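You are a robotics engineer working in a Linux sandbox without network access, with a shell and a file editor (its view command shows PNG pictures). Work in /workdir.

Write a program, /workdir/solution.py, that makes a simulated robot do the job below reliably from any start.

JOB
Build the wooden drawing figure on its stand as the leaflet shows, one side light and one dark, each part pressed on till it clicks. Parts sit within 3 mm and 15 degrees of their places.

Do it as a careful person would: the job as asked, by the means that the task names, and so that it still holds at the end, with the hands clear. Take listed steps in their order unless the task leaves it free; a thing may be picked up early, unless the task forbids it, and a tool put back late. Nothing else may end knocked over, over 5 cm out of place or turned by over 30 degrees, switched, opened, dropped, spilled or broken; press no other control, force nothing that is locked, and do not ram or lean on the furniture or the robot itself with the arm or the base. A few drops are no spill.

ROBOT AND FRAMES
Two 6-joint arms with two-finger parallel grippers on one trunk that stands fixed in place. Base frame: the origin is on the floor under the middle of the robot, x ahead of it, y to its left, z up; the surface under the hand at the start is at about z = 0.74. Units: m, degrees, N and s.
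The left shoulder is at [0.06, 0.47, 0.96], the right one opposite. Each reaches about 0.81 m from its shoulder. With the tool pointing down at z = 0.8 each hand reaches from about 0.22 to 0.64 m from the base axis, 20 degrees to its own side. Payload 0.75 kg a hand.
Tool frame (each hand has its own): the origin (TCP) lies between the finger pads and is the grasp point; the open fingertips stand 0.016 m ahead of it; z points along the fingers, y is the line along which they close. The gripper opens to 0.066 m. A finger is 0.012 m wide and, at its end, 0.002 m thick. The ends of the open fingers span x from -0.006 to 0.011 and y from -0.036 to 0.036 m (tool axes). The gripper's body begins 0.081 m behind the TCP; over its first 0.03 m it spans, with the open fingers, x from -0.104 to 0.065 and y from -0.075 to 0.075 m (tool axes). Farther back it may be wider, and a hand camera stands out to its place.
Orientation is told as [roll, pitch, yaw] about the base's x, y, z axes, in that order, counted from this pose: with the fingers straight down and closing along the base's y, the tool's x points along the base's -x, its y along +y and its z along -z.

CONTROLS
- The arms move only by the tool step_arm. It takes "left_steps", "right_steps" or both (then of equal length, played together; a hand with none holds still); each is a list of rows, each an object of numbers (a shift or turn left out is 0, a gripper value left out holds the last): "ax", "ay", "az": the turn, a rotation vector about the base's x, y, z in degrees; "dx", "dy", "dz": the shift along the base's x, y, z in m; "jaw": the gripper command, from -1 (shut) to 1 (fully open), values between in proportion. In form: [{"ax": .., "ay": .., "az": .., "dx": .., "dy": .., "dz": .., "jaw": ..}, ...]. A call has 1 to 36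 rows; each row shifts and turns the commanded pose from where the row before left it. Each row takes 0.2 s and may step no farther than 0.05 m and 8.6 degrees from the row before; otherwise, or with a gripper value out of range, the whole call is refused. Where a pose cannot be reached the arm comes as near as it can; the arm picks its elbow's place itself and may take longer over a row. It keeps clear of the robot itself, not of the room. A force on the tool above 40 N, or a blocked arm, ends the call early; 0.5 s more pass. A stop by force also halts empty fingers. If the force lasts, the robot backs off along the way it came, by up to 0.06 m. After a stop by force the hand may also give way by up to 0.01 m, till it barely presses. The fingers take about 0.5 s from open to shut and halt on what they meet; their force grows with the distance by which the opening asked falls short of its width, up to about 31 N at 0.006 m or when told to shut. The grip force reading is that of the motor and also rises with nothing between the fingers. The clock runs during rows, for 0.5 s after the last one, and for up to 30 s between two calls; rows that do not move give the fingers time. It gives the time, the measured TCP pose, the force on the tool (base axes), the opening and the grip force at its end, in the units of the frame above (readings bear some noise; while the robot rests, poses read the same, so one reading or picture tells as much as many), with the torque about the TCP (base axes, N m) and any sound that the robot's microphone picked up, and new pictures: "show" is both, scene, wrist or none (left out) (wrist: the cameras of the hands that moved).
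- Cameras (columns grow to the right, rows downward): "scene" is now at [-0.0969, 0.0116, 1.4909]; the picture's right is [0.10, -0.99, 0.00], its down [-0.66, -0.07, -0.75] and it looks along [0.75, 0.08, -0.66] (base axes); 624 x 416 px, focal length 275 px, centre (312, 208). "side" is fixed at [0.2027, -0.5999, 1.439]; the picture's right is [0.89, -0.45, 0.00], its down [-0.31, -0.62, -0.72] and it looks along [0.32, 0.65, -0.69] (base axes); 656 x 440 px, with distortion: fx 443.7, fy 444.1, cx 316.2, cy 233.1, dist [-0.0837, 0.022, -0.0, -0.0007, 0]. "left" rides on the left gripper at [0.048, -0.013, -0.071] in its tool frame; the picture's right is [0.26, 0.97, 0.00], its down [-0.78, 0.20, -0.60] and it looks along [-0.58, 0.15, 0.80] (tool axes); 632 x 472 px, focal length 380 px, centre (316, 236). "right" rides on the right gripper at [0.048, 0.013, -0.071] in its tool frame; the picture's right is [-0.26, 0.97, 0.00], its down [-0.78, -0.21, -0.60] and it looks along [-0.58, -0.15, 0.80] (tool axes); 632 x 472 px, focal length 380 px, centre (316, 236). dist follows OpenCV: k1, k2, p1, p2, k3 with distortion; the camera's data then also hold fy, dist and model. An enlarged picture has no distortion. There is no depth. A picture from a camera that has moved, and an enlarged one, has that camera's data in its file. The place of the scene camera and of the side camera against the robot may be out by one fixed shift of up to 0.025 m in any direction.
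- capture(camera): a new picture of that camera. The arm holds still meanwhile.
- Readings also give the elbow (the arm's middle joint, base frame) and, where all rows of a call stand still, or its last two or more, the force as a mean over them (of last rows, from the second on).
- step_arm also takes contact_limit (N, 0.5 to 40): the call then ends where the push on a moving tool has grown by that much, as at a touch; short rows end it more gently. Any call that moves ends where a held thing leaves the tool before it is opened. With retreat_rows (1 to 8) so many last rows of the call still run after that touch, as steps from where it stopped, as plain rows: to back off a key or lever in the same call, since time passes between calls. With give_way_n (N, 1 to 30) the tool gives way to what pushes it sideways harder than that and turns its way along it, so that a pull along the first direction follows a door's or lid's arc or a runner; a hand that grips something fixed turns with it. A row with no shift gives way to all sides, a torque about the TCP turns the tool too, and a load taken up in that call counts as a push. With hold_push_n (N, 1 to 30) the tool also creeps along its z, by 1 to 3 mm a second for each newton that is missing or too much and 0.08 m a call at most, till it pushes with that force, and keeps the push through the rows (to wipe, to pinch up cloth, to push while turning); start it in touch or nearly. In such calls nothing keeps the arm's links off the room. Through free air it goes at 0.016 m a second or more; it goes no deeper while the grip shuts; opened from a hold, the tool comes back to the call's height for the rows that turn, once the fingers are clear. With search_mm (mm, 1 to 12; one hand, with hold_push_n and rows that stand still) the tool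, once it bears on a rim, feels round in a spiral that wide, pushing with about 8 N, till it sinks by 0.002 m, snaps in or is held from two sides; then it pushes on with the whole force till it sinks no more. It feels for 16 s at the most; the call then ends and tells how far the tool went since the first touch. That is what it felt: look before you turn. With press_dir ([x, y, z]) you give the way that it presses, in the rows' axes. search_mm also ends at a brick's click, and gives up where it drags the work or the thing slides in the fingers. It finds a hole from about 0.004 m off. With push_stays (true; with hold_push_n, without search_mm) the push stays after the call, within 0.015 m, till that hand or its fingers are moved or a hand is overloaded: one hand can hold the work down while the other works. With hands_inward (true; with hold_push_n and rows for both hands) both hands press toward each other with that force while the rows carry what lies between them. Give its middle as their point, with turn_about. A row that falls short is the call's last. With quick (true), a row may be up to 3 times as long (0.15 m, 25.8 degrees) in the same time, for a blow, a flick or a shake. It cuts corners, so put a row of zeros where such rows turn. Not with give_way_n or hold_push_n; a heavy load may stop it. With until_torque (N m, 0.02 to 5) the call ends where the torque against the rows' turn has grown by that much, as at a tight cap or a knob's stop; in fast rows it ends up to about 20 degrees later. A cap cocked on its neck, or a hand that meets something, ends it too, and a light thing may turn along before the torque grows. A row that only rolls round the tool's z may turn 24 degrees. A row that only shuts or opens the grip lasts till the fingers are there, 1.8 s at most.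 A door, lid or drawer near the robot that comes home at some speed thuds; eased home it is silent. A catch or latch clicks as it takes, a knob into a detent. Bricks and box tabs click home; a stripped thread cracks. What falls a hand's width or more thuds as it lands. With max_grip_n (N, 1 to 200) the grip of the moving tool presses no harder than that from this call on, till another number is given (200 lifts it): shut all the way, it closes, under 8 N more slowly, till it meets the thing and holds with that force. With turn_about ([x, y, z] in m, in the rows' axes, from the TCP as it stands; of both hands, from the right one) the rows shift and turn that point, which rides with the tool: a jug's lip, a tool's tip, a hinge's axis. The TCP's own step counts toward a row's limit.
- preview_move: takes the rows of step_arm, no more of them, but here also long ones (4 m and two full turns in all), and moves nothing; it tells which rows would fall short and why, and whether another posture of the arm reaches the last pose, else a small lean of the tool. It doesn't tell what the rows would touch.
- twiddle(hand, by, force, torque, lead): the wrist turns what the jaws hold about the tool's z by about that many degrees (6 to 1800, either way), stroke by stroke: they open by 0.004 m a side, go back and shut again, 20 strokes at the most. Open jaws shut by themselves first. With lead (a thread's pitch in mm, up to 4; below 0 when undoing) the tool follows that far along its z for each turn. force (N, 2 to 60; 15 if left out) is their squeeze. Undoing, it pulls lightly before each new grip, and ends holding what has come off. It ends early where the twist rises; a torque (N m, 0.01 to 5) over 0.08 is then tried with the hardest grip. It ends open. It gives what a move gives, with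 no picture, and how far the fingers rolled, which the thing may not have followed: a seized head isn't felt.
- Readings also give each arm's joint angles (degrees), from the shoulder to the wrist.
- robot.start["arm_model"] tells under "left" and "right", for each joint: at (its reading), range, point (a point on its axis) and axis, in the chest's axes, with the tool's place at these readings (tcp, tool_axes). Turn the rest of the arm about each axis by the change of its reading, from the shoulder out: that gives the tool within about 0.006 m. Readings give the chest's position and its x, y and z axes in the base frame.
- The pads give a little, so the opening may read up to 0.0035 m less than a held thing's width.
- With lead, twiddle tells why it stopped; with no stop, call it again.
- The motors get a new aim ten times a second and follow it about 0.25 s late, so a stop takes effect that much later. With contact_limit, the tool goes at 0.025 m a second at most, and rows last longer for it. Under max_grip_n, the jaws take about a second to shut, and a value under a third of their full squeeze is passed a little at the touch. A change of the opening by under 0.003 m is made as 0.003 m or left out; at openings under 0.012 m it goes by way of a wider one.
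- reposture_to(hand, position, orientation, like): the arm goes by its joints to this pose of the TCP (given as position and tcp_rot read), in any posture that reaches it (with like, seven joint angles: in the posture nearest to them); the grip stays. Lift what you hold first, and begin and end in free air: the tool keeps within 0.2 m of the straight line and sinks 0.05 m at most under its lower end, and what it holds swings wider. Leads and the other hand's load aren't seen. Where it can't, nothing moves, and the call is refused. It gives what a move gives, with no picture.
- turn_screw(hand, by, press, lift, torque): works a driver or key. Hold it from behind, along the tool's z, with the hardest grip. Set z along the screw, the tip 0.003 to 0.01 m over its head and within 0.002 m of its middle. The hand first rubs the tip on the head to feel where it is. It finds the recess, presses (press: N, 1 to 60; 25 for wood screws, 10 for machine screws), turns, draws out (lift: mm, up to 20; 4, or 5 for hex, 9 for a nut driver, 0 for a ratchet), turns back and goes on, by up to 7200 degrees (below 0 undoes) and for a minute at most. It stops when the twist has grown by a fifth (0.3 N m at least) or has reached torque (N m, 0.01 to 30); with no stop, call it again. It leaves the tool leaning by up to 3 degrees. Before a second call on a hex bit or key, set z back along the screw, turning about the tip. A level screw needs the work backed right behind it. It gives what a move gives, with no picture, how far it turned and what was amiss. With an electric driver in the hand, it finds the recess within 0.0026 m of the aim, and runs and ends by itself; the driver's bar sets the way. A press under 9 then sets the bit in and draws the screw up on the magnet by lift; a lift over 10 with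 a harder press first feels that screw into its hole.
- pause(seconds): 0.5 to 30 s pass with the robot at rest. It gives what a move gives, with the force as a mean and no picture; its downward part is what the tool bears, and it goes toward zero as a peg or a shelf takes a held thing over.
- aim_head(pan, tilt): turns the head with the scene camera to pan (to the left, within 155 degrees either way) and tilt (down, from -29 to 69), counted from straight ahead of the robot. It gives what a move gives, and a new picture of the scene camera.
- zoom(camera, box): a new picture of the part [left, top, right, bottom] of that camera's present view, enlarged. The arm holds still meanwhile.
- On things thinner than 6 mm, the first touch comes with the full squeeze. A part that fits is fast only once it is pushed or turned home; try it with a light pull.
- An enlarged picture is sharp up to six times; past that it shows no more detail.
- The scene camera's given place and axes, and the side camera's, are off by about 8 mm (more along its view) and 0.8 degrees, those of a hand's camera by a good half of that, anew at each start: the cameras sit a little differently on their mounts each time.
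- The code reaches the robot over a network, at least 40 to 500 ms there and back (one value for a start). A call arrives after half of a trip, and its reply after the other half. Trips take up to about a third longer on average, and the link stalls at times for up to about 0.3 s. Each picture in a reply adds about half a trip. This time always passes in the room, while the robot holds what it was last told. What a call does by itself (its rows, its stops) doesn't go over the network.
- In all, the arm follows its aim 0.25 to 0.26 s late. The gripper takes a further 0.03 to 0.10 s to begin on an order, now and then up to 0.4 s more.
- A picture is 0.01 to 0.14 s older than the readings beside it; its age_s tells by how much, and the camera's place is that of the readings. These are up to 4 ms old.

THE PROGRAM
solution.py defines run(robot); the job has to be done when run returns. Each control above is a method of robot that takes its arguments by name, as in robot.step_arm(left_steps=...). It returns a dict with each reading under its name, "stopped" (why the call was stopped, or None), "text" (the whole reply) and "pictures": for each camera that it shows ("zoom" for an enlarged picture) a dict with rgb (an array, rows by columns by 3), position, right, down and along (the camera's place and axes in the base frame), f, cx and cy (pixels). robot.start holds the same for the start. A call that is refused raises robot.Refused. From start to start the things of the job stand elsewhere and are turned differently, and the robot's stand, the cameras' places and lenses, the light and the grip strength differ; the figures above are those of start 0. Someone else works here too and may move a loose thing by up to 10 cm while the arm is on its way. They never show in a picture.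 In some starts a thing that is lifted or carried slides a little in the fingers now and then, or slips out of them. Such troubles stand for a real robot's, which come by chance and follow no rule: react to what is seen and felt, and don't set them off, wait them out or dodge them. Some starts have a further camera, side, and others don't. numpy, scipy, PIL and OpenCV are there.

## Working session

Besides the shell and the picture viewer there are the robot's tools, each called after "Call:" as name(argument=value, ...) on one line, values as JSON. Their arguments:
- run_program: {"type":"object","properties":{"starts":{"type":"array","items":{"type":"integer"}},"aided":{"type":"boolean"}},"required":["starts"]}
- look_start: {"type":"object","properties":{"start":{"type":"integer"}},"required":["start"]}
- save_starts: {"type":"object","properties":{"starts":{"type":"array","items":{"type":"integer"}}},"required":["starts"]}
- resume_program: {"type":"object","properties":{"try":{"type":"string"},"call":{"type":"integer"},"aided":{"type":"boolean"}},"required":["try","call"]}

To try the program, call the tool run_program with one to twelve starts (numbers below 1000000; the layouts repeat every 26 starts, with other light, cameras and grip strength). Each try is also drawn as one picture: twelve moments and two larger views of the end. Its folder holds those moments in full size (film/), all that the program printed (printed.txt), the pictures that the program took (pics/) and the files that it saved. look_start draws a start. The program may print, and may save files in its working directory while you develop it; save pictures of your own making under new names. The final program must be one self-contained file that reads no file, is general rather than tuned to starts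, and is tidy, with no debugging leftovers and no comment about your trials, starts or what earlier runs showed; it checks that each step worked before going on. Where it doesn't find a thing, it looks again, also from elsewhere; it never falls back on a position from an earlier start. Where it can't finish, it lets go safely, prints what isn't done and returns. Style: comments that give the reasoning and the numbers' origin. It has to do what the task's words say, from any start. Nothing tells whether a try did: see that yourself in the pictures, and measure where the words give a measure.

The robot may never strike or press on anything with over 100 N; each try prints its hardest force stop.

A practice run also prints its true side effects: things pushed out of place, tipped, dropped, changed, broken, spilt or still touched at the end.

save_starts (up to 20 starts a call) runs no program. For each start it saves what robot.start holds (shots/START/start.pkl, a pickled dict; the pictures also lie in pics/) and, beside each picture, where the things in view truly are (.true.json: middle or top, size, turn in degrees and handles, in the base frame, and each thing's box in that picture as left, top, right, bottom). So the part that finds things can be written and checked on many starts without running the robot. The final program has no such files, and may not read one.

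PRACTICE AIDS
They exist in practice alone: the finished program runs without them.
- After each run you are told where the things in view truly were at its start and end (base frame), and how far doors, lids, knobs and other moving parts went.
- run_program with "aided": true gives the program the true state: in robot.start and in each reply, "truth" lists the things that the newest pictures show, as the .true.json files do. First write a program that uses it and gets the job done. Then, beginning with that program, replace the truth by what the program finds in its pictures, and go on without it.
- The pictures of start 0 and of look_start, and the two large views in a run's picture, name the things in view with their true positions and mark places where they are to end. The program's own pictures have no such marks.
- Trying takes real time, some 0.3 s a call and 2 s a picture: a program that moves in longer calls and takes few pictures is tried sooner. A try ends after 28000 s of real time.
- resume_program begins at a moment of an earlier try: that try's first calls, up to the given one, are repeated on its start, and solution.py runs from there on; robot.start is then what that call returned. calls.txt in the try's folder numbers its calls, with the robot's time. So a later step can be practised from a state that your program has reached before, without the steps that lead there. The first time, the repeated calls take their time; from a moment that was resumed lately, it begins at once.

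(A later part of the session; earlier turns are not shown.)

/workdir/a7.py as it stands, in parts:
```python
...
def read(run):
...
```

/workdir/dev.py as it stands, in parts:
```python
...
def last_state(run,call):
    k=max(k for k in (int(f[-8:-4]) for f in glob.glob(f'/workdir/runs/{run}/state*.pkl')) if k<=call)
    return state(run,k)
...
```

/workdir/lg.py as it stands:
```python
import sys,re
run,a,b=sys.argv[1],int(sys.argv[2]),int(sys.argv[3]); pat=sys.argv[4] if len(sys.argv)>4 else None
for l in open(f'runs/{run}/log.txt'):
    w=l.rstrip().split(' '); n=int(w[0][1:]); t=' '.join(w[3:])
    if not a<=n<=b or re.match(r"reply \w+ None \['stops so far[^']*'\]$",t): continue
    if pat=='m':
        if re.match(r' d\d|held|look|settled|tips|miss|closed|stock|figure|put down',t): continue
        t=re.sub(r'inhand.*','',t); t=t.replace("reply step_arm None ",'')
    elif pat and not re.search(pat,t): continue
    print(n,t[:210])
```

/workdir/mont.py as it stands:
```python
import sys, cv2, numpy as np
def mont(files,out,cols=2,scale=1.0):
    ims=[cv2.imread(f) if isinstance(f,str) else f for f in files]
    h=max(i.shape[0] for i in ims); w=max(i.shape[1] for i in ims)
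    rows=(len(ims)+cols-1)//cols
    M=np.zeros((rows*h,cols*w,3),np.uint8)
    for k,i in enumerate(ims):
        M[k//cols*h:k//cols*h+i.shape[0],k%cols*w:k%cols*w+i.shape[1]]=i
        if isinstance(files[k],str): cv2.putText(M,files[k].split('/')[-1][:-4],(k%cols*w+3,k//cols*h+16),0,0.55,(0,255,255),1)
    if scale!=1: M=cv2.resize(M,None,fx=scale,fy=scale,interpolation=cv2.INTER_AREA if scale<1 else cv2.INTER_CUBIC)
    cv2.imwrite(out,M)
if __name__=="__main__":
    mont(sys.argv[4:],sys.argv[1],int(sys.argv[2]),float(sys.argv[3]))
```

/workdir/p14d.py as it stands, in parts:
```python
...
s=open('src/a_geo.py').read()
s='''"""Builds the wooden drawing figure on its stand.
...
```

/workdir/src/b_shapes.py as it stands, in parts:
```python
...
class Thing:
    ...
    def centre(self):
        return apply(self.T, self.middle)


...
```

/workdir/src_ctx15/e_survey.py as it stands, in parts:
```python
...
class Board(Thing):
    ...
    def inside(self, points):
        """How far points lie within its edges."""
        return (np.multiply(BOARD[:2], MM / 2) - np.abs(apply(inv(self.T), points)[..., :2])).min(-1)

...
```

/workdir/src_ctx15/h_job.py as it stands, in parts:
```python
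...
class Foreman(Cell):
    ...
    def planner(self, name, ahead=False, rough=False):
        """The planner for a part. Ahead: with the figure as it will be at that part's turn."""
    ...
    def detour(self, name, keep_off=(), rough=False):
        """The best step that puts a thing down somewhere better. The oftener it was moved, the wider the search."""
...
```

```bash
cd /workdir && grep -n "STEP\|shove\|SETBACK\|closed\|miss" runs/048_start106/log.txt | cut -c1-220 | head -90
```

```text
9:c10 184s 35p STEP hips left 1.97 False False [0.0 0.0] True [-5.6 -3.2 -7.7] [6.6 3.8 -6.4]
13:c18 231s 37p miss [-0.0 -1.2 -0.8] [-0.0 0.1 0.0] tips 6.65 lean [-0.9 -8.0 0.0]
14:c19 234s 37p closed 5 32.90 34.08
15:c20 236s 37p closed 200 32.20 34.08
21:c31 297s 42p STEP chest left 8.45 False False [0.0 0.0] False [4.1 -7.2 -5.6] [-2.8 4.8 -8.3]
26:c39 329s 45p miss [-1.6 0.3 -0.1] [0.0 0.2 -0.1] tips 0.45 lean [7.9 2.2 -0.0]
27:c40 334s 45p closed 5 43.70 46.94
28:c41 336s 45p closed 12 43.40 46.94
34:c52 386s 58p STEP dark thigh right 4.66 False False [0.0 0.0] True [-5.1 2.9 -8.1] [7.0 -4.0 -5.9]
39:c64 466s 70p STEP dark forearm right 2.60 False False [0.0 0.0] True [-3.1 5.3 -7.9] [3.9 -6.8 -6.2]
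44:c75 524s 79p STEP dark foot right 7.96 False False [0.0 0.0] True [-0.0 -6.9 -7.2] [0.0 7.2 -6.9]
49:c86 580s 95p STEP dark thigh right 7.81 False False [0.0 0.0] True [-5.1 2.9 -8.1] [7.0 -4.0 -5.9]
54:c97 644s 107p STEP dark forearm right 3.32 False False [0.0 0.0] True [-2.2 3.8 -9.0] [-4.5 7.8 4.4]
59:c108 697s 117p STEP dark foot right 8.80 False False [0.0 0.0] True [-6.0 0.0 -8.0] [-8.0 0.0 6.0]
64:c119 753s 133p STEP dark thigh right 10.20 False False [0.0 0.0] True [-5.9 0.0 -8.1] [-8.1 0.0 5.9]
69:c131 829s 143p STEP dark foot right 11.97 False False [0.0 0.0] True [-0.0 -6.9 -7.2] [0.0 7.2 -6.9]
74:c142 897s 160p STEP dark thigh right 10.44 False False [0.0 0.0] True [-5.9 0.0 -8.1] [-8.1 0.0 5.9]
79:c153 972s 170p STEP dark foot right 12.67 False False [0.0 0.0] True [-6.0 0.0 -8.0] [-8.0 0.0 6.0]
84:c164 1036s 187p STEP dark thigh right 11.82 False False [0.0 0.0] True [-5.1 2.9 -8.1] [7.0 -4.0 -5.9]
89:c175 1085s 198p STEP dark forearm right 4.10 False False [0.0 0.0] True [-0.3 -0.2 -10.0] [-8.7 -5.0 0.3]
94:c186 1130s 208p STEP dark foot right 15.96 False False [0.0 0.0] True [-0.0 -6.9 -7.2] [0.0 7.2 -6.9]
99:c197 1203s 225p STEP dark thigh right 13.97 False False [0.0 0.0] True [-5.1 2.9 -8.1] [7.0 -4.0 -5.9]
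104:c208 1256s 237p STEP dark forearm right 5.20 False False [0.0 0.0] True [-0.0 -2.1 -9.8] [0.0 9.8 -2.1]
109:c219 1308s 247p STEP dark foot right 16.64 False False [0.0 0.0] True [-6.0 0.0 -8.0] [-8.0 0.0 6.0]
114:c230 1363s 265p STEP dark thigh right 14.38 False False [0.0 0.0] True [-5.9 0.0 -8.1] [-8.1 0.0 5.9]
119:c242 1424s 276p STEP dark foot right 19.97 False False [0.0 0.0] True [-0.0 -6.9 -7.2] [0.0 7.2 -6.9]
124:c253 1493s 294p STEP dark thigh right 14.82 False False [0.0 0.0] True [-5.9 0.0 -8.1] [-8.1 0.0 5.9]
129:c264 1541s 304p STEP dark foot right 20.72 False False [0.0 0.0] True [-6.0 0.0 -8.0] [-8.0 0.0 6.0]
134:c275 1588s 320p STEP dark thigh right 16.02 False False [0.0 0.0] True [-5.8 3.3 -7.4] [6.4 -3.7 -6.7]
139:c286 1641s 330p STEP dark forearm right 6.53 False False [0.0 0.0] True [-3.5 6.0 -7.2] [3.6 -6.2 -6.9]
144:c297 1727s 353p STEP dark foot right 23.49 False False [0.0 0.0] True [-1.5 0.9 -9.8] [8.5 -4.9 -1.7]
149:c308 1808s 369p STEP dark thigh right 18.18 False False [0.0 0.0] True [-5.1 2.9 -8.1] [7.0 -4.0 -5.9]
154:c319 1853s 381p STEP dark forearm right 7.97 False False [0.0 0.0] True [-5.3 3.1 -7.9] [-6.8 3.9 6.2]
159:c330 1910s 402p STEP dark foot right 24.01 False False [0.0 0.0] True [0.0 -1.7 -9.8] [0.0 9.8 -1.7]
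164:c341 1954s 415p STEP dark forearm right 8.09 False False [0.0 0.0] True [-0.3 0.2 -10.0] [-8.7 5.0 0.3]
169:c352 2019s 436p STEP dark foot right 23.98 False False [0.0 0.0] True [0.0 -1.7 -9.8] [-0.0 -9.8 1.7]
174:c363 2076s 452p STEP dark thigh right 18.71 False False [0.0 0.0] True [-5.9 0.0 -8.1] [-8.1 0.0 5.9]
179:c375 2135s 468p STEP dark foot right 23.96 False False [0.0 0.0] True [-0.0 -6.9 -7.2] [0.0 7.2 -6.9]
184:c386 2194s 487p STEP dark thigh right 18.95 False False [0.0 0.0] True [-5.9 0.0 -8.1] [-8.1 0.0 5.9]
189:c397 2253s 506p STEP dark foot right 24.69 False False [0.5 0.0] True [-0.0 -0.0 -10.0] [-8.7 5.0 -0.0]
194:c408 2314s 523p STEP dark thigh right 20.20 False False [0.0 0.0] True [-5.8 3.3 -7.4] [6.4 -3.7 -6.7]
199:c419 2358s 534p STEP dark forearm right 9.19 False False [0.0 0.0] True [-1.8 1.0 -9.8] [8.5 -4.9 -2.1]
204:c430 2404s 550p STEP dark foot right 24.70 False False [0.0 0.0] True [-6.0 0.0 -8.0] [-8.0 0.0 6.0]
209:c441 2449s 563p STEP dark thigh left 20.66 False False [0.0 0.0] True [0.0 2.8 -9.6] [0.0 -9.6 -2.8]
213:c451 2476s 565p miss [0.4 -1.5 1.0] [0.4 0.1 0.3] tips 1.50 lean [-0.0 0.0 0.0]
214:c452 2480s 565p closed 5 21.30 20.39
215:c453 2481s 565p closed 200 20.30 20.39
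221:c464 2508s 570p STEP dark forearm right 10.54 False False [0.0 0.0] True [-3.5 6.0 -7.2] [3.6 -6.2 -6.9]
226:c476 2570s 593p STEP dark foot left 23.19 False False [0.0 -4.0] True [5.2 3.0 -8.0] [-6.9 -4.0 -6.0]
230:c486 2600s 594p miss [2.0 -3.4 17.2] [-0.2 1.0 -0.5] tips 17.59 lean [0.0 -0.0 0.0]
234:c496 2627s 604p STEP dark forearm left 11.25 False False [0.0 0.0] True [3.8 2.2 -9.0] [-7.8 -4.5 -4.4]
238:c506 2656s 606p miss [-0.6 -2.9 1.8] [0.2 -0.5 -0.1] tips 2.30 lean [0.0 0.0 -0.0]
239:c507 2661s 606p closed 5 11.50 9.85
240:c508 2663s 606p closed 200 10.90 9.85
246:c519 2709s 623p STEP dark foot right 26.74 False False [0.0 0.0] True [-0.0 -7.2 -6.9] [0.0 6.9 -7.2]
251:c531 2756s 638p STEP dark foot left 20.65 False False [0.0 -4.0] True [5.2 3.0 -8.0] [6.9 4.0 6.0]
255:c538 2795s 650p STEP dark foot right 27.32 False False [0.0 0.0] True [-0.0 -0.0 -10.0] [8.7 -5.0 0.0]
260:c550 2858s 673p STEP dark foot left 24.74 False False [0.0 -4.0] True [5.2 3.0 -8.0] [6.9 4.0 6.0]
```

```bash
cd /workdir && grep -n "STEP\|shove\|SETBACK" runs/048_start24/log.txt | cut -c1-320 | head -40
```

```text
8:c10 221s 44p shoves 166.06 []
9:c10 254s 52p STEP dark foot right 19.31 False False [0.0 0.0] True [0.9 1.5 -9.8] [-4.9 -8.5 -1.7]
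16:c25 354s 77p shoves 166.09 []
17:c25 356s 79p STEP dark foot right 19.76 False False [0.0 0.0] True [-3.2 5.6 -7.7] [3.8 -6.6 -6.4]
29:c48 465s 91p shoves 166.03 []
30:c48 469s 93p STEP light hand left 20.28 False False [1.0 12.0] True [1.0 5.6 -8.2] [-5.7 -6.5 -5.1]
42:c71 546s 104p shoves 166.03 []
43:c71 548s 106p STEP stand right 2.53 True False [0.0 0.0] True [1.8 1.8 -9.7] [-6.8 -6.8 -2.6]
58:c102 690s 131p shoves 166.09 []
59:c102 711s 145p STEP light foot right 21.95 False False [0.0 0.0] True [-1.7 -0.0 -9.8] [-9.8 0.0 1.7]
71:c125 824s 157p shoves 166.09 []
72:c125 827s 159p STEP light foot right 10.17 False False [0.0 0.0] True [-6.0 0.0 -8.0] [-8.0 0.0 6.0]
84:c148 957s 171p shoves 166.09 []
85:c148 959s 172p STEP light foot right 7.19 True False [0.0 0.0] True [7.7 0.3 -6.4] [-6.4 -0.3 -7.7]
137:c204 1132s 184p STEP dark foot right 9.93 False False [0.0 0.0] True [3.8 6.6 -6.4] [-3.2 -5.6 -7.7]
149:c228 1214s 190p STEP dark foot right 7.10 True False [0.0 0.0] True [7.0 0.2 -7.2] [-7.2 -0.2 -7.0]
187:c268 1348s 209p shoves 166.21 []
188:c268 1352s 211p STEP light shin left 0.00 True False [0.0 0.0] True [0.4 -9.4 -3.4] [-0.1 3.4 -9.4]
227:c316 1494s 224p STEP dark shin right 0.00 True False [0.0 0.0] True [-0.3 9.4 -3.4] [0.2 -3.4 -9.4]
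279:c375 1653s 235p STEP light thigh left 0.00 True False [0.0 0.0] True [0.4 -9.4 -3.4] [-0.1 3.4 -9.4]
318:c418 1800s 248p STEP dark thigh right 0.12 True False [0.0 0.0] True [-0.3 9.8 -1.8] [0.1 -1.7 -9.8]
363:c462 1930s 271p shoves 166.06 []
364:c462 1930s 271p SETBACK no hand can take the hips
369:c474 1995s 288p shoves 166.09 []
370:c474 1995s 288p SETBACK no hand can take the hips
375:c484 2041s 305p shoves 166.09 []
376:c484 2041s 305p SETBACK no hand can take the hips
381:c494 2089s 321p shoves 166.09 []
382:c494 2089s 321p SETBACK no hand can take the hips
387:c504 2134s 338p shoves 166.09 []
388:c504 2134s 338p SETBACK no hand can take the hips
393:c514 2175s 353p shoves 166.09 []
394:c514 2175s 353p SETBACK no hand can take the hips
399:c524 2219s 368p shoves 166.09 []
400:c524 2219s 368p SETBACK no hand can take the hips
405:c534 2263s 385p shoves 166.09 []
406:c534 2263s 385p SETBACK no hand can take the hips
411:c544 2316s 403p shoves 166.09 []
412:c544 2316s 403p SETBACK no hand can take the hips
```

```bash
cd /workdir && python3 lg.py 048_start106 0 110 | cut -c1-260; python3 lg.py 048_start20 0 82 | cut -c1-200 | grep -v look
```

```text
0 calibrated left 0.65 [0.6 1.8 -6.4]
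1 calibrated right 0.63 [0.7 -2.7 6.4]
10 shoulders 193 0.80 0.80
10 shoulders 197 0.81 1.61
10 stock doubtful [] head:1.77 light shin:1.76 dark upper arm:1.74 dark hand:1.74 hips:1.73 chest:1.73 light thigh:1.72 dark shin:1.72 dark thigh:1.69 light upper arm:1.69 dark forearm:1.66 stand:1.66 light foot:1
10 shoulders 110 0.67 2.28
10 look left d001 he:0.95 lish:0.79 daupar:0.92 hi:0.87 lith:0.88 dath:0.74 liupar:0.72 lifo:0.79 lifa:0.67 liha:0.84 bo:0.94 [-6.2 -18.9 2.3] [-0.2 -0.8 -0.2]
10 look right d002 daha:0.00 ch:0.01 dash:0.03 dafa:0.08 st:0.23 dafo:0.12 bo:0.95 [0.0 0.0 0.0] [0.0 0.0 0.0]
10 STEP hips left 1.97 False False [0.0 0.0] True [-5.6 -3.2 -7.7] [6.6 3.8 -6.4]
13 look left d003 hi:0.87 liupar:0.87 [-3.8 -0.7 2.2] [1.4 -0.3 0.2]
15 look left d004 hi:0.88 liupar:0.89 [-3.9 -1.0 2.5] [1.5 -0.3 0.3]
17 look left d005 hi:0.86 liupar:0.81 [-3.9 -0.8 2.5] [1.7 -0.1 0.3]
18 miss [-0.0 -1.2 -0.8] [-0.0 0.1 0.0] tips 6.65 lean [-0.9 -8.0 0.0]
19 closed 5 32.90 34.08
20 closed 200 32.20 34.08
22 held d006 hi:0.82 [-1.3 -0.2 0.0] [-3.8 -0.3 6.9] 32.20 1
24 look left d007 ch:0.00 [-3.9 -0.9 2.4] [1.6 -0.3 0.3]
26 look left d008 ch:0.00 [-3.9 -0.9 2.4] [1.6 -0.3 0.3]
27 put down 1 [-2.1 0.9 6.5] [-12.4 4.7 14.1]
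31 look left d009 daupar:0.49 ch:0.81 hi:0.85 [-0.7 0.2 -3.3] [1.0 2.1 -1.3]
31 STEP chest left 8.45 False False [0.0 0.0] False [4.1 -7.2 -5.6] [-2.8 4.8 -8.3]
34 shoulders 38 0.73 3.01
34 look left d010 daupar:0.78 ch:0.86 dath:0.83 bo:0.89 [-5.1 4.2 -2.2] [1.5 -1.0 0.2]
36 look left d011 daupar:0.87 ch:0.91 bo:0.85 [-5.3 3.8 -2.4] [1.9 -1.4 0.4]
38 look left d012 daupar:0.78 ch:0.91 bo:0.81 [-5.4 3.6 -2.5] [1.8 -1.7 0.5]
39 miss [-1.6 0.3 -0.1] [0.0 0.2 -0.1] tips 0.45 lean [7.9 2.2 -0.0]
40 closed 5 43.70 46.94
41 closed 12 43.40 46.94
43 held d013 ch:0.89 [-0.3 -0.1 -1.0] [-0.4 0.8 0.2] 43.40 1
45 look left d014 daupar:0.72 dath:0.62 dafa:0.71 dafo:0.52 [-4.2 6.4 -4.9] [-0.2 1.2 0.8]
47 look left d015 daupar:0.49 dath:0.34 dafo:0.39 [-4.5 6.1 -5.4] [0.1 1.4 0.7]
48 put down 1 [-0.8 0.5 0.5] [-6.4 0.9 4.9]
52 look left d016 daupar:0.73 dath:0.63 liupar:0.79 dafa:0.81 ch:0.86 [-3.1 7.6 -5.4] [0.5 2.2 0.1]
52 STEP dark thigh right 4.66 False False [0.0 0.0] True [-5.1 2.9 -8.1] [7.0 -4.0 -5.9]
56 look right d017 daupar:0.01 lith:0.00 dath:0.08 liupar:0.22 ch:0.00 [6.2 18.9 0.0] [0.0 0.0 0.0]
56 stock doubtful ['dark upper arm', 'dark thigh'] MISSING ['dark thigh', 'dark upper arm']
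64 shoulders 140 0.87 3.88
64 stock doubtful [] dark upper arm:1.73 dark thigh:1.70 stand:1.67 MISSING []
64 STEP dark forearm right 2.60 False False [0.0 0.0] True [-3.1 5.3 -7.9] [3.9 -6.8 -6.2]
67 look right d018 dash:0.02 dafa:0.04 dath:0.00 st:0.03 [6.2 18.9 0.0] [0.0 0.0 0.0]
67 stock doubtful ['dark shin', 'dark forearm'] MISSING ['dark shin', 'dark forearm']
75 shoulders 117 0.88 4.76
75 stock doubtful [] dark shin:1.72 dark forearm:1.68 stand:1.66 MISSING []
75 STEP dark foot right 7.96 False False [0.0 0.0] True [-0.0 -6.9 -7.2] [0.0 7.2 -6.9]
78 look right d019 daha:0.00 dafo:0.00 dash:0.06 bo:0.32 [6.2 18.9 0.0] [0.0 0.0 0.0]
78 stock doubtful ['dark foot', 'dark shin'] MISSING ['dark foot', 'dark shin']
86 shoulders 120 0.88 5.63
86 stock doubtful [] dark shin:1.72 stand:1.67 dark foot:1.53 MISSING []
86 STEP dark thigh right 7.81 False False [0.0 0.0] True [-5.1 2.9 -8.1] [7.0 -4.0 -5.9]
89 look right d020 daupar:0.05 dath:0.06 [6.2 18.9 0.0] [0.0 0.0 0.0]
89 stock doubtful ['dark upper arm', 'dark thigh'] MISSING ['dark thigh', 'dark upper arm']
97 shoulders 131 0.87 6.51
97 stock doubtful [] dark upper arm:1.74 dark thigh:1.70 stand:1.66 MISSING []
97 STEP dark forearm right 3.32 False False [0.0 0.0] True [-2.2 3.8 -9.0] [-4.5 7.8 4.4]
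100 look right d021 dafa:0.02 dash:0.07 daupar:0.12 dath:0.00 bo:0.00 [6.2 18.9 0.0] [0.0 0.0 0.0]
100 stock doubtful ['dark forearm', 'dark thigh'] MISSING ['dark thigh', 'dark forearm']
108 shoulders 123 0.88 7.39
108 stock doubtful [] dark thigh:1.70 dark forearm:1.69 stand:1.66 MISSING []
108 STEP dark foot right 8.80 False False [0.0 0.0] True [-6.0 0.0 -8.0] [-8.0 0.0 6.0]
0 calibrated left 0.65 [2.9 2.4 -2.8]
1 calibrated right 0.66 [-6.3 2.1 8.7]
10 shoulders 36 0.92 0.92
10 shoulders 148 0.83 1.75
10 stock doubtful [] head:1.79 dark hand:1.77 dark thigh:1.77 dark shin:1.76 dark upper arm:1.76 light thigh:1.75 light forearm:1.73 stand:1.73 light shin:1.72 light hand:1.72 hips:1.71 chest:1.70 dar
10 shoves 166.09 []
10 STEP chest right 21.45 False False [0.0 0.0] False [-0.9 -0.5 -9.9] [-8.6 -5.0 1.0]
13 shoulders 163 0.60 2.35
19 miss [0.8 0.5 0.6] [0.1 0.2 -0.1] tips 1.04 lean [-5.6 11.0 0.0]
20 closed 5 47.40 48.69
21 closed 12 46.70 48.69
23 held d006 ch:0.88 [-1.5 -0.4 1.6] [0.7 -5.2 0.6] 46.70 1
28 put down 1 [-2.2 -0.9 -1.6] [-7.9 -2.7 2.3]
32 shoulders 122 0.84 3.19
32 shoves 166.09 []
32 STEP dark foot right 12.06 False False [0.0 0.0] True [7.7 -0.0 -6.4] [-6.4 0.0 -7.7]
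42 miss [2.4 1.9 3.5] [-0.5 0.5 0.2] tips 3.98 lean [-0.0 -0.0 0.0]
43 closed 5 43.50 43.35
44 closed 200 42.90 43.35
46 held d013 dafo:0.61 [0.1 -0.2 -2.3] [-0.4 -2.7 0.2] 42.60 1
51 put down 1 [0.4 -0.5 1.1] [-4.5 -9.1 7.2]
55 shoves 166.09 []
55 STEP light foot left 18.77 False False [0.0 0.0] True [-1.5 0.9 -9.8] [-8.5 4.9 1.7]
66 miss [0.8 0.4 2.0] [0.1 -0.1 -0.3] tips 2.47 lean [0.0 0.0 -0.0]
67 closed 5 20.80 14.44
68 closed 200 13.80 14.44
70 held d020 lifo:0.86 [0.7 -0.1 -1.1] [-0.1 0.0 0.7] 13.80 1
75 put down 1 [-0.5 -0.7 -2.0] [-10.6 9.9 4.9]
79 shoves 166.09 []
79 STEP light foot left 9.70 False False [0.0 0.0] True [7.7 -0.0 -6.4] [-6.4 0.0 -7.7]
```

```bash
cd /workdir && cat src/g_cell.py
```

```text
# ---------------------------------------------------------------------------
# Seeing and moving among the things
# ---------------------------------------------------------------------------

class Cell:
    """The robot and what it knows of the table.

    Things are kept in one frame, that of the scene camera's survey. Each hand picture tells anew where
    that hand is in it, so that the arms' own errors drop out.
    """

    def __init__(self, robot):
        self.link = Link(robot)
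        self.arms = [Arm(self.link, "left"), Arm(self.link, "right")]
        # The things by name, and the names of those that are in their places, the stand first.
        self.things, self.built = {}, []
        self.board, self.clutter, self.hints = None, np.zeros((0, 3)), np.zeros((0, 3))
        self.scene, self.scene_fix = None, np.eye(4)
        # By name: the grips tried on a thing where it lies, and how often it was put down. Names of
        # the parts that will stay in reach beside the figure, and of those that the last survey missed.
        self.spent, self.moved = collections.defaultdict(list), collections.Counter()
        self.in_reach, self.lost = set(), set()
        # Finds that didn't bear a closer look, and names of parts that were seen to be home but not heard to snap.
        self.decoys, self.unheard = [], []

    @property
    def figure(self):
        return [self.things[name] for name in self.built]

    @property
    def loose(self):
        return [thing for thing in self.things.values() if thing not in self.figure]

    @property
    def to_do(self):
        return [name for name in ORDER if name not in self.built]

    @property
    def missing(self):
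        return [name for name in SHAPES if name not in [*self.things, *(arm.load.name for arm in self.arms if arm.load)]]

    def forget(self, name):
        self.decoys.append(self.things.pop(name))

    def figure_slack(self, shifts, turns):
        """The stand slides on the board under a push of some 5 N, with all that is on it."""
        return Slack(self.figure, self.things["stand"].T, (shifts, shifts, 0.3), (0.1, 0.1, turns))

    def obstacles(self, *but):
        """What stands on the table. An arm that is left out has the other arm in its way, too."""
        others = [other.cloud() for other in self.arms if other not in but and any(arm in but for arm in self.arms)]
        return Obstacles(self.board, [thing for thing in self.things.values() if thing not in but],
                         np.vstack([self.clutter, *others]))

    def other(self, arm):
        return self.arms[arm is self.arms[0]]

    def home(self, arm):
        """A pose that leaves the whole table in the scene camera's view and the other arm free."""
        return shift(*arm.shoulder + (0.22, 0.04 * arm.side, 0.1)) @ ry(np.pi)

    def travel(self, arm, T):
        """Takes a hand to T through free air, after the other one has gone home."""
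        self.park(self.other(arm))
        self.go(arm, T)

    def park(self, arm):
        if gap(arm.where(), self.home(arm))[0] > 0.05:
            self.go(arm, self.home(arm))

    def go(self, arm, T):
        obstacles, goal = self.obstacles(arm), arm.joints(T, anyhow=True)
        route = obstacles.route(arm, goal, 0.025) or obstacles.route(arm, goal, 0.01)
        if route is None:
            raise Setback(f"the {arm.name} arm has no clear way")
        path, before = [], arm.q
        for q in route:
            arm.recall(q)
            q = arm.joints(arm.reading(arm.tool(q)), anyhow=True)
            # A row at rest keeps the trailing arm from cutting the corner.
            path += [q + arm.lag(q, np.sign(q - before))] * 2
            before = q
        # Under the stand's weight, fast joints rub so hard that it reads as a blow.
        arm.drive(path, 0.45 if arm.weight else 1)

    def calibrate(self, arm, picture):
        """Finds where a hand's camera sits from the fingertips in its picture. Tells whether these showed."""
        view = View(picture)
        view.T = arm.mount.copy()
        tips = Thing("fingertips", np.eye(4), fingers(round(arm.opening, 4), 4))
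        fit([view], [tips], [Slack([view], view.T, (3, 3, 5), 0.3)], (9, 7, 5, 4, 3, 2, 1, 0.7))
        log("calibrated", arm.name, tips.score, (view.T[:3, 3] - arm.mount[:3, 3]) / MM)
        if tips.score > 0.35:
            arm.camera = view.T
        return tips.score > 0.35

    def scene_view(self, box):
        view = View(self.link("zoom", camera="scene", box=[float(edge) for edge in box])["pictures"]["zoom"])
        view.T = self.scene_fix @ view.T
        return view

    def scene_zoom(self, point, times=6):
        """An enlarged scene picture around a point."""
        size = self.scene.size / times
        corner = np.clip(self.scene.project(apply(inv(self.scene_fix), point))[0] - size / 2, 0, self.scene.size - size)
        return self.scene_view([*corner, *corner + size])

    def scene_tiles(self):
        """Enlarged scene pictures that cover the table, at about 1.5 pixels a millimetre."""
        size, views = self.scene.size / 5.2, []
        x, y = np.meshgrid(*(np.linspace(low, high, 30) for low, high in AREA + [[0.02, -0.02], [0.04, -0.04]]))
        pixels = self.scene.project(np.column_stack([x.ravel(), y.ravel(), np.full(x.size, FLOOR)]))[0]

        def corners(values, span, limit):
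            low, high = max(values.min(), 0), min(values.max(), limit)
            return np.clip(np.linspace(low, high - span, int(np.ceil((high - low) / span / 0.97))), 0, limit - span)

        for top in corners(pixels[:, 1], size[1], self.scene.size[1]):
            band = pixels[(pixels[:, 1] >= top) & (pixels[:, 1] <= top + size[1])]
            views += [self.scene_view([left, top, left + size[0], top + size[1]])
                      for left in corners(band[:, 0], size[0], self.scene.size[0])]
        return views

    def begin(self):
        """Measures the cameras, finds board and parts, and brings the survey's frame onto the arms'."""
        firsts = {arm: self.link.start["pictures"][arm.name] for arm in self.arms}
        for arm, picture in firsts.items():
            self.calibrate(arm, picture)
            arm.anchor(arm.joints(self.home(arm)))
        for pan, tilt in ((0, 50), (15, 45), (-15, 55)):
            self.scene = View(self.link("aim_head", pan=pan, tilt=tilt)["pictures"]["scene"])
            views = self.scene_tiles()
            if board := TopView(views).find_board():
                self.board, board.things = board, self.things
                break
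        else:
            raise Setback("the kit's board is not in sight")
        before = views[0].T
        level(views, self.board)
        self.scene_fix = views[0].T @ inv(before)
        self.survey(views)
        offsets = []
        for arm, picture in firsts.items():
            view, hand, shown = self.look(arm, 0.06, picture)
            if len(shown) > 2:
                offsets.append(arm.off * (1, 1, 0))
                if self.missing:
                    self.take_stock(TopView([view], [hand]))
            arm.note_pose(arm.tool(arm.aim))
        if offsets:
            back = shift(*-np.mean(offsets, axis=0))
            for thing in [self.board, *self.things.values()]:
                thing.T = back @ thing.T
            self.clutter, self.scene_fix = apply(back, self.clutter), back @ self.scene_fix
            for arm in self.arms:
                arm.off, arm.sightings = apply(back, arm.off), []
        if self.missing:
            self.seek(self.missing)

    def take_stock(self, top):
        """Checks the loose things against a view from above, and seeks all others in what is left over."""
        sure = self.figure
        shows = top.seen & (sum((top.cover(thing) for thing in sure), np.zeros(top.seen.shape)) == 0)
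        unseen, doubtful = [], []
        for thing in [thing for thing in self.things.values() if thing not in sure]:
            mask, T = top.cover(thing) > 0, thing.T
            if shows[mask].sum() <= 0.75 * mask.sum():
                unseen.append(thing)
            elif top.judge(thing, self.board, [other for other in self.things.values() if other is not thing], (3, 2, 1.5, 1)) > CONVINCING:
                sure = sure + [thing]
            else:
                thing.T = T
                doubtful.append(thing)
        held = [arm.load for arm in self.arms if arm.load]
        sought = [name for name in SHAPES if name not in [thing.name for thing in sure + held]]
        found = top.find(sought, self.board, sure + unseen, self.decoys)
        for thing in unseen:
            # A thing that is believed to lie out of view only gives way to a clear find.
            if thing.name in found and found[thing.name].merit < max(CONVINCING, thing.merit - 0.1):
                del found[thing.name]
        for thing in doubtful:
            if top.likeness(thing) < 0.3 or any(np.linalg.norm(other.centre - thing.centre) < 0.012 for other in found.values()):
                del self.things[thing.name]
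        self.things.update(found)
        for view in top.views:
            self.check_shoulders(view, top.screens)
        log("stock", "doubtful", [t.name for t in doubtful], *[f"{n}:{t.merit:.2f}" for n, t in found.items()], "MISSING", self.missing)

    def check_shoulders(self, view, screens):
        chest = self.things.get("chest")
        if chest in self.loose and chest.score > 0.45:
            tell_shoulders(view, chest, [*screens, *(thing for thing in self.things.values() if thing is not chest)])

    def follow_figure(self):
        """Finds the figure in a scene picture if it has been pushed. Gives that picture's view."""
        start, tried = [thing.T for thing in self.figure], []
        at = self.figure[0].centre
        view = self.scene_zoom((at + self.figure[-1].centre) / 2, 3)
        screens = self.loose + [Thing("body", arm.where(), HAND_BODY + fingers(round(arm.opening, 2))) for arm in self.arms]
        for yaw in (None, 0, 15, -15, 35, -35):
            if yaw is not None:
                slack = self.figure_slack(10, 10)
                slack.move(np.r_[0, 0, 0, 0, 0, yaw * DEG])
                pixel = view.project(at + search([view], self.figure, [], self.figure, 0.11))[0]
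                slack.move(np.r_[(view.on_plane(pixel, at[2]) - at) @ slack.hinge[:3, :3], 0, 0, 0])
            fit([view], self.figure, [self.figure_slack(5, 8), Slack([view], shift(*at), 0.3, 0.3)], (6, 4, 3, 2, 1.5, 1), screens)
            tried.append((mean_score(self.figure), [thing.T for thing in self.figure]))
            log("figure", view, self.figure, screens, yaw, tried[-1][0], self.figure[0].T[:3, 3] / MM, rotvec(self.figure[0].T) / DEG)
            for thing, T in zip(self.figure, start):
                thing.T = T
            if tried[-1][0] > 0.55:
                break
        score, poses = max(tried, key=lambda entry: entry[0])
        # Small differences are left to the closer looks.
        if score > 0.45 and np.any(np.greater(gap(poses[0], start[0]), (4 * MM, 4 * DEG))):
            for thing, T in zip(self.figure, poses):
                thing.T = T
        return view

    def check_figure(self):
        """Forgets parts that have come off the figure."""
        view = self.follow_figure()
        fit([view], self.figure, [Slack([view], shift(*self.figure[0].centre), 4, 0.5)], (4, 3, 2, 1.5, 1), self.loose)
        log("check", view, self.figure, self.loose)
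        for thing in self.figure[:0:-1] * int(mean_score(self.figure) > 0.4):
            if thing.seen > 25 and thing.score < 0.2 and not any(thing.name in bearers_of(name) for name in self.built):
                self.built.remove(thing.name)
                del self.things[thing.name]
        self.link.snaps = min(self.link.snaps, len(self.built) - 1)

    def survey(self, views=None):
        """Takes stock with the scene camera. Notes where missing parts may be: unexplained wood, or behind the figure."""
        if not views:
            for arm in self.arms:
                self.park(arm)
        top = TopView(views or self.scene_tiles())
        if len(self.built) > 1:
            self.check_figure()
        else:
            # A bare stand is sought anew, as its outline alone doesn't tell its turn.
            self.built.clear()
            self.things.pop("stand", None)
        self.take_stock(top)
        self.lost = set(self.missing)
        self.clutter = top.clutter(self.board, self.things.values())
        left = top.wood > 0.5
        for thing in self.loose:
            left &= cv2.dilate(top.cover(thing), np.ones((7, 7))) == 0
        self.hints = top.grid[left & (self.board.inside(top.grid) > -0.1)][::20]

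    def seek(self, names):
        """Looks for things from close above, all over the table, the likeliest spots first."""
        spots = np.array([(x, y, FLOOR) for x in (0.34, 0.57) for y in (-0.38, -0.19, 0, 0.19, 0.38)])
        spots[:, :2] += RANDOM.uniform(-0.03, 0.03, (len(spots), 2))
        last = {decoy.name: decoy.centre for decoy in self.decoys if decoy.name in names}
        spots, self.hints = np.vstack([*last.values(), spots]), np.vstack([self.hints, *list(last.values()) * 50])
        while len(spots) and set(names) & set(self.missing):
            near = np.linalg.norm(spots[:, None] - self.hints, axis=2) < 0.13
            best = near.sum(1).argmax()
            self.look_down(spots[best])
            spots, self.hints = np.delete(spots, best, 0), self.hints[~near[best]]

    def look_down(self, spot):
        """Takes stock from close above a spot."""
        arm = self.arms[int(spot[1] < 0)]
        ways = np.array([(x, y, z) for x in (-0.14, -0.07, 0) for y in (-0.08, 0, 0.08) for z in (0.24, 0.3)])
        T = self.obstacles().vantage(arm, spot, ways, 15 * np.linalg.norm(ways[:, :2], axis=1))
        if T is not None:
            self.park(self.other(arm))
            view, hand, _ = self.look_from(arm, T, 0.03)
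            self.take_stock(TopView([view], [hand]))

    def seek_on_base(self, name):
        """Looks at the stand's base from either side, low enough for a part on it to show its shaded flanks."""
        for arm in self.arms:
            ways = 0.2 * unit([(x, arm.side * y, z) for x in (-1, -0.4) for y in (0.4, 1) for z in (0.7, 1)])
            T = self.obstacles().vantage(arm, self.things["stand"].T[:3, 3] + 0.02 * UP, ways, 10 * ways[:, 2])
            if T is not None and name not in self.things:
                self.park(self.other(arm))
                view, hand, _ = self.look_from(arm, T, 0.03)
                if thing := find_on_base(view, name, self.board, [hand, *self.things.values()], self.decoys):
                    self.things[name] = thing

    def look_from(self, arm, T, reach):
        """Takes an empty hand to T and looks. Wide open, its fingers hide least."""
        if arm.opening < STROKE - 3 * MM:
            arm.jaws(STROKE)
        self.go(arm, T)
        return self.look(arm, reach)

    def hand_view(self, arm, picture=None):
        """A picture from a hand, and that hand as a thing, both where the hand is believed to be."""
        view = View(picture or self.link("capture", camera=arm.name)["pictures"][arm.name])
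        arm.note_pose(view.T @ inv(arm.mount))
        hand = Thing("hand", arm.where(), fingers(round(arm.opening, 3)))
        view.T = hand.T @ arm.camera
        return view, hand

    def look(self, arm, reach, picture=None):
        """Finds a hand's place, and that of the things near it, from its picture.

        The hand may be off by about reach. Gives the picture's view, the hand, and the things that showed.
        """
        view, hand = self.hand_view(arm, picture)
        screens = [hand] + ([Thing(arm.load.name, hand.T @ arm.grip)] if arm.load else [])
        rig = [view, *screens]
        things = [thing for thing in self.things.values() if view.holds(view.project(thing.centre)[0], -20)
                  and 0.03 < view.project(thing.centre)[1] < view.T[2, 3] - TABLE + 0.25]
        before = {thing: thing.T for thing in things + self.figure}
        slack = Slack(rig, hand.T, max(2, reach / MM / 3), 2.5 if reach else 1)
        if reach:
            slack.move(np.r_[search([view], things, [], rig, reach) @ hand.T[:3, :3], 0, 0, 0])
            fit([view], things + [self.board], [slack], (10, 8, 6, 5, 4, 3), screens)
        # Board, figure and parts share out what they disagree.
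        free = [lying_slack(thing, 2.5, 5) for thing in things if thing not in self.figure]
        free.append(Slack([self.board], self.board.T, (1.5, 1.5, 0.01), (0.001, 0.001, 0.2)))
        if self.figure:
            free.append(self.figure_slack(1.5, 1))
        fit([view], things + [self.board], [slack] + free, (4, 3, 2, 1.5, 1) if reach else (3, 2, 1.5, 1), screens)
        for thing in things:
            if (len(facets(thing)) > 1 and thing.seen > 20 and view.project(thing.centre)[1] < 0.22
                    and np.linalg.norm(lean(thing)) < 18 * DEG):
                tell_facet(view, thing, [*screens, *(other for other in things if other is not thing)])
        shown = [thing for thing in things if thing.score > 0.45]
        kept = shown + (self.figure if set(self.figure) & set(shown) else [])
        for thing, T in before.items():
            if thing not in kept:
                thing.T = T
            elif thing not in self.figure:
                self.board.bear(thing, view.T[:3, 3])
        if shown:
            arm.seen_at(hand.T)
        if reach:
            self.check_shoulders(view, screens)
        log("look", arm.name, view, things + [self.board], screens, arm.off / MM, rotvec(arm.askew) / DEG)
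        return view, hand, shown
```

View /workdir/runs/048_start20/film.png

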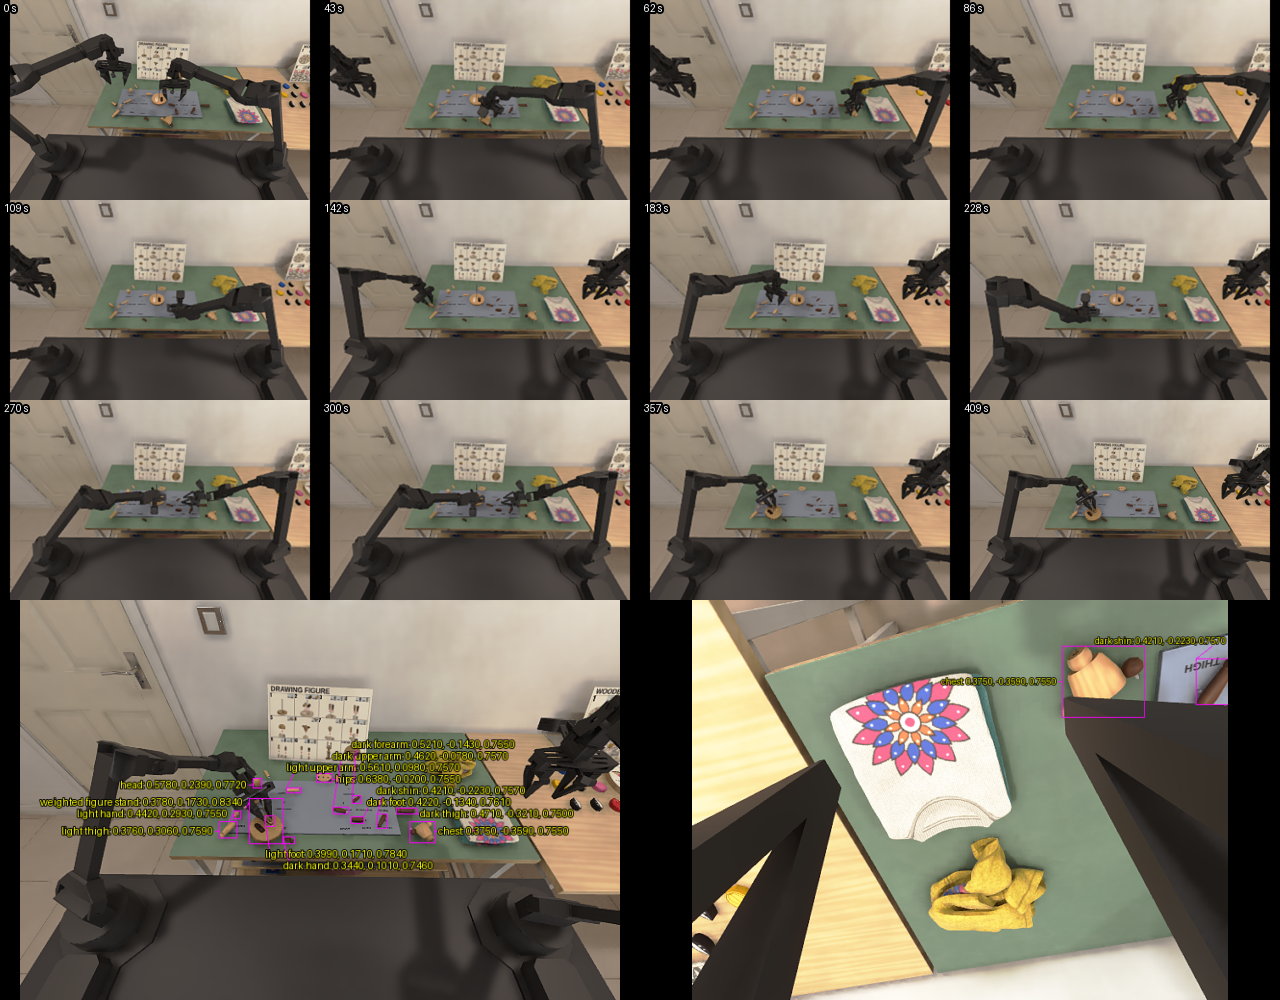

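```bash
cd /workdir && cat > t52.py <<'E'
exec(open('dev.py').read())
log=lambda *a:None
for run,call in (('048_start24',10),('048_start24',462),('048_start20',10)):
    c=last_state(run,call); th=c.things['hips']
    print(run,call,th.centre*1e3,th.T[:3,:3].round(2).tolist(), 'inside',c.board.inside(th.centre[None])*1e3)
    near=sorted((np.linalg.norm(o.centre-th.centre),o.name) for o in c.loose if o is not th)[:6]
    print([(round(d*1e3),n) for d,n in near])
    gone=[]
    for d,n in [(0,None)]+near:
        if n and n!='stand': c.things.pop(n); gone.append(n)
        t=time.time(); s=c.detour('hips')
        pl=c.planner('hips',rough=True)
        print(gone, s and (round(s.cost,1),s.arm.name,s.rough,s.firm,(s.start@s.grip)[:3,2]), [(a.name,int(np.isfinite(pl.takes[a][1]).sum()),round(pl.takes[a][1].min(),1)) for a in c.arms], round(time.time()-t,1))
E
OMP_NUM_THREADS=1 python3 t52.py
```

```text
048_start24 10 [656.7   44.69 756.14] [[-0.9, -0.2, -0.39], [-0.42, 0.1, 0.9], [-0.14, 0.97, -0.17]] inside [-37.33]
[(117, 'head'), (132, 'light thigh'), (152, 'light hand'), (230, 'dark foot'), (252, 'dark hand'), (264, 'light forearm')]Traceback (most recent call last):
  File "/workdir/t52.py", line 11, in <module>
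    t=time.time(); s=c.detour('hips')
                     ~~~~~~~~^^^^^^^^
  File "/workdir/src/h_job.py", line 53, in detour
    plan, kind = self.planner(name, rough=rough), kind_of(name)
                 ~~~~~~~~~~~~^^^^^^^^^^^^^^^^^^^
  File "/workdir/src/h_job.py", line 48, in planner
    later = Obstacles(self.board, things + [Thing(n, self.site @ seat_of(n)) for n in coming], self.clutter)
                                                     ~~~~~~~~~~^~~~~~~~~~~~
ValueError: matmul: Input operand 0 does not have enough dimensions (has 0, gufunc core with signature (n?,k),(k,m?)->(n?,m?) requires 1)
```

```bash
cd /workdir && python3 mont.py v/a.png 3 0.7 runs/048_start106/d002.jpg runs/048_start106/d017.jpg runs/048_start106/d018.jpg runs/048_start20/d056.jpg runs/048_start20/d060.jpg runs/048_start20/d061.jpg; awk '/^#14[89] /,/^#174 /' runs/048_start20/raw.txt | grep -v "^right\|^chest\|^head\|elbow\|joint\|moment\|time_s" | cut -c1-200 | head -150
```

```text
#148 step_arm {'left_steps': ('2 rows', [0, 0, 0], None), 'max_grip_n': 200} 
left_position: [0.4884, 0.0396, 0.7851]
left_tcp_rot: [1.9, 34.4, -177.9]
left_force: [-5.0, 8.3, 3.2]
left_mean force: [-6.05, 7.95, 4.01]
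left_finger_gap: 0.017
left_grasp_force: 21.2
#149 step_arm {'left_steps': ('1 rows', [-0.0035, 0.0027, -0.0105], None)} 
left_position: [0.4883, 0.0392, 0.7841]
left_tcp_rot: [1.8, 34.4, -178.0]
left_force: [-6.0, 7.0, 8.2]
left_finger_gap: 0.017
left_grasp_force: 21.3
#150 step_arm {'left_steps': ('1 rows', [-0.0024, 0.0027, -0.0078], None)} 
left_position: [0.4884, 0.039, 0.784]
left_tcp_rot: [1.8, 34.5, -178.1]
left_force: [-4.6, 3.9, 13.2]
left_finger_gap: 0.017
left_grasp_force: 20.5
#151 step_arm {'left_steps': ('1 rows', [-0.0025, 0.0027, -0.0077], None)} 
left_position: [0.4885, 0.0389, 0.7836]
left_tcp_rot: [1.7, 34.5, -178.0]
left_force: [-7.4, 9.3, 16.2]
left_finger_gap: 0.017
left_grasp_force: 20.6
heard: snap
#152 step_arm {'left_steps': ('1 rows', [0.0067, -0.0084, 0.024], None)} 
left_position: [0.4886, 0.0389, 0.784]
left_tcp_rot: [1.6, 34.6, -178.1]
left_force: [-2.1, 2.4, 3.9]
left_finger_gap: 0.017
left_grasp_force: 20.9
heard: pop
#153 capture {'camera': 'left'} 
taken
#154 zoom {'camera': 'scene', 'box': [247.60930947221516, 167.71695591547862, 351.60930947221516, 237.05028924881196]} 
5.99 times; it has an f, cx and cy of its own
#155 zoom {'camera': 'right', 'box': [200.99905975377817, 12.797509040183911, 421.2136781756161, 177.26159115269581]} 
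2.87 times; it has an f, cx and cy of its own
#156 step_arm {'left_steps': ('1 rows', [0, 0, 0], -0.21212121212121204)} 
left_position: [0.4888, 0.0396, 0.7841]
left_tcp_rot: [1.7, 34.4, -177.8]
left_force: [-1.4, 1.5, 2.3]
left_mean force: [-1.32, 2.09, 3.32]
left_finger_gap: 0.0256
left_grasp_force: 0.0
#157 step_arm {'left_steps': ('1 rows', [0.0026, -0.0018, 0.0084], None)} 
left_position: [0.4894, 0.0389, 0.7844]
left_tcp_rot: [1.9, 34.5, -178.0]
left_force: [2.1, -4.4, -1.2]
left_finger_gap: 0.0259
left_grasp_force: 0.0
#158 step_arm {'left_steps': ('3 rows', [-0.0175, -0.0017, 0.0256], None)} 
left_position: [0.4754, 0.0375, 0.8052]
left_tcp_rot: [2.3, 34.4, -178.1]
left_force: [9.4, -11.8, -5.7]
left_finger_gap: 0.0259
left_grasp_force: 0.1
#159 step_arm {'left_steps': ('3 rows', [0.0013, 0.0003, -0.0019], None)} 
left_position: [0.4759, 0.0396, 0.8023]
left_tcp_rot: [3.8, 35.7, -176.7]
left_force: [10.1, -12.4, -5.6]
left_finger_gap: 0.0259
left_grasp_force: 0.1
#160 step_arm {'left_steps': ('4 rows', [0.0172, 0.0031, -0.0273], None)} 
left_position: [0.4863, 0.0391, 0.7866]
left_tcp_rot: [3.9, 35.7, -176.6]
left_force: [-8.7, 10.4, 4.4]
left_finger_gap: 0.0259
left_grasp_force: 0.0
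#161 step_arm {'left_steps': ('3 rows', [0, 0, 0], None), 'max_grip_n': 5} 
left_position: [0.4879, 0.0394, 0.7864]
left_tcp_rot: [3.6, 35.5, -176.6]
left_force: [-10.0, 12.9, 3.8]
left_mean force: [-9.66, 12.37, 3.29]
left_finger_gap: 0.0173
left_grasp_force: 6.3
#162 step_arm {'left_steps': ('2 rows', [0, 0, 0], None), 'max_grip_n': 200} 
left_position: [0.488, 0.0393, 0.7863]
left_tcp_rot: [3.5, 35.6, -176.7]
left_force: [-6.4, 7.4, 4.0]
left_mean force: [-7.55, 8.86, 3.76]
left_finger_gap: 0.017
left_grasp_force: 21.2
#163 capture {'camera': 'left'} 
taken
#164 zoom {'camera': 'scene', 'box': [247.69300440954896, 170.25524304778787, 351.69300440954896, 239.5885763811212]} 
6.00 times; it has an f, cx and cy of its own
#165 zoom {'camera': 'right', 'box': [175.72462686559248, 0.0, 443.28098833653627, 199.82057375678082]} 
2.36 times; it has an f, cx and cy of its own
#166 step_arm {'left_steps': ('1 rows', [-0.0049, 0.0011, -0.0025], None)} 
left_position: [0.4881, 0.0392, 0.7863]
left_tcp_rot: [3.4, 35.7, -176.9]
left_force: [2.2, -2.4, 1.6]
left_finger_gap: 0.017
left_grasp_force: 20.9
#167 capture {'camera': 'left'} 
taken
#168 zoom {'camera': 'scene', 'box': [247.59217780024272, 167.6717802279273, 351.5921778002427, 237.0051135612606]} 
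6.00 times; it has an f, cx and cy of its own
#169 zoom {'camera': 'right', 'box': [201.05491350903776, 14.863221373812848, 421.04736675810966, 179.16138266109442]} 
2.87 times; it has an f, cx and cy of its own
#170 step_arm {'left_steps': ('1 rows', [0, 0, 0], None)} 
left_position: [0.488, 0.0393, 0.7863]
left_tcp_rot: [3.4, 35.7, -176.9]
left_force: [1.4, -2.2, 2.5]
left_mean force: [1.84, -2.41, 1.8]
left_finger_gap: 0.017
left_grasp_force: 20.9
#171 step_arm {'left_steps': ('4 rows', [0.0022, -0.0016, 0.0279], None)} 
left_position: [0.4854, 0.0423, 0.7881]
left_tcp_rot: [2.2, 34.9, -177.7]
left_force: [11.1, -14.4, -12.9]
left_finger_gap: 0.017
left_grasp_force: 20.9
#172 step_arm {'left_steps': ('7 rows', [-0.0356, 0.0022, 0.0415], None)} 
left_position: [0.4523, 0.045, 0.8291]
left_tcp_rot: [1.3, 34.1, -178.3]
left_force: [9.7, -15.0, -12.0]
left_finger_gap: 0.017
left_grasp_force: 21.3
#173 step_arm {'left_steps': ('1 rows', [0, 0, 0], None)} 
left_position: [0.452, 0.0455, 0.8288]
left_tcp_rot: [1.2, 34.0, -178.3]
left_force: [10.3, -15.0, -12.6]
left_mean force: [10.12, -14.52, -12.21]
left_finger_gap: 0.017
left_grasp_force: 20.9
#174 step_arm {'left_steps': ('3 rows', [0.0013, 0.0009, 0.0052], None)} 
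```

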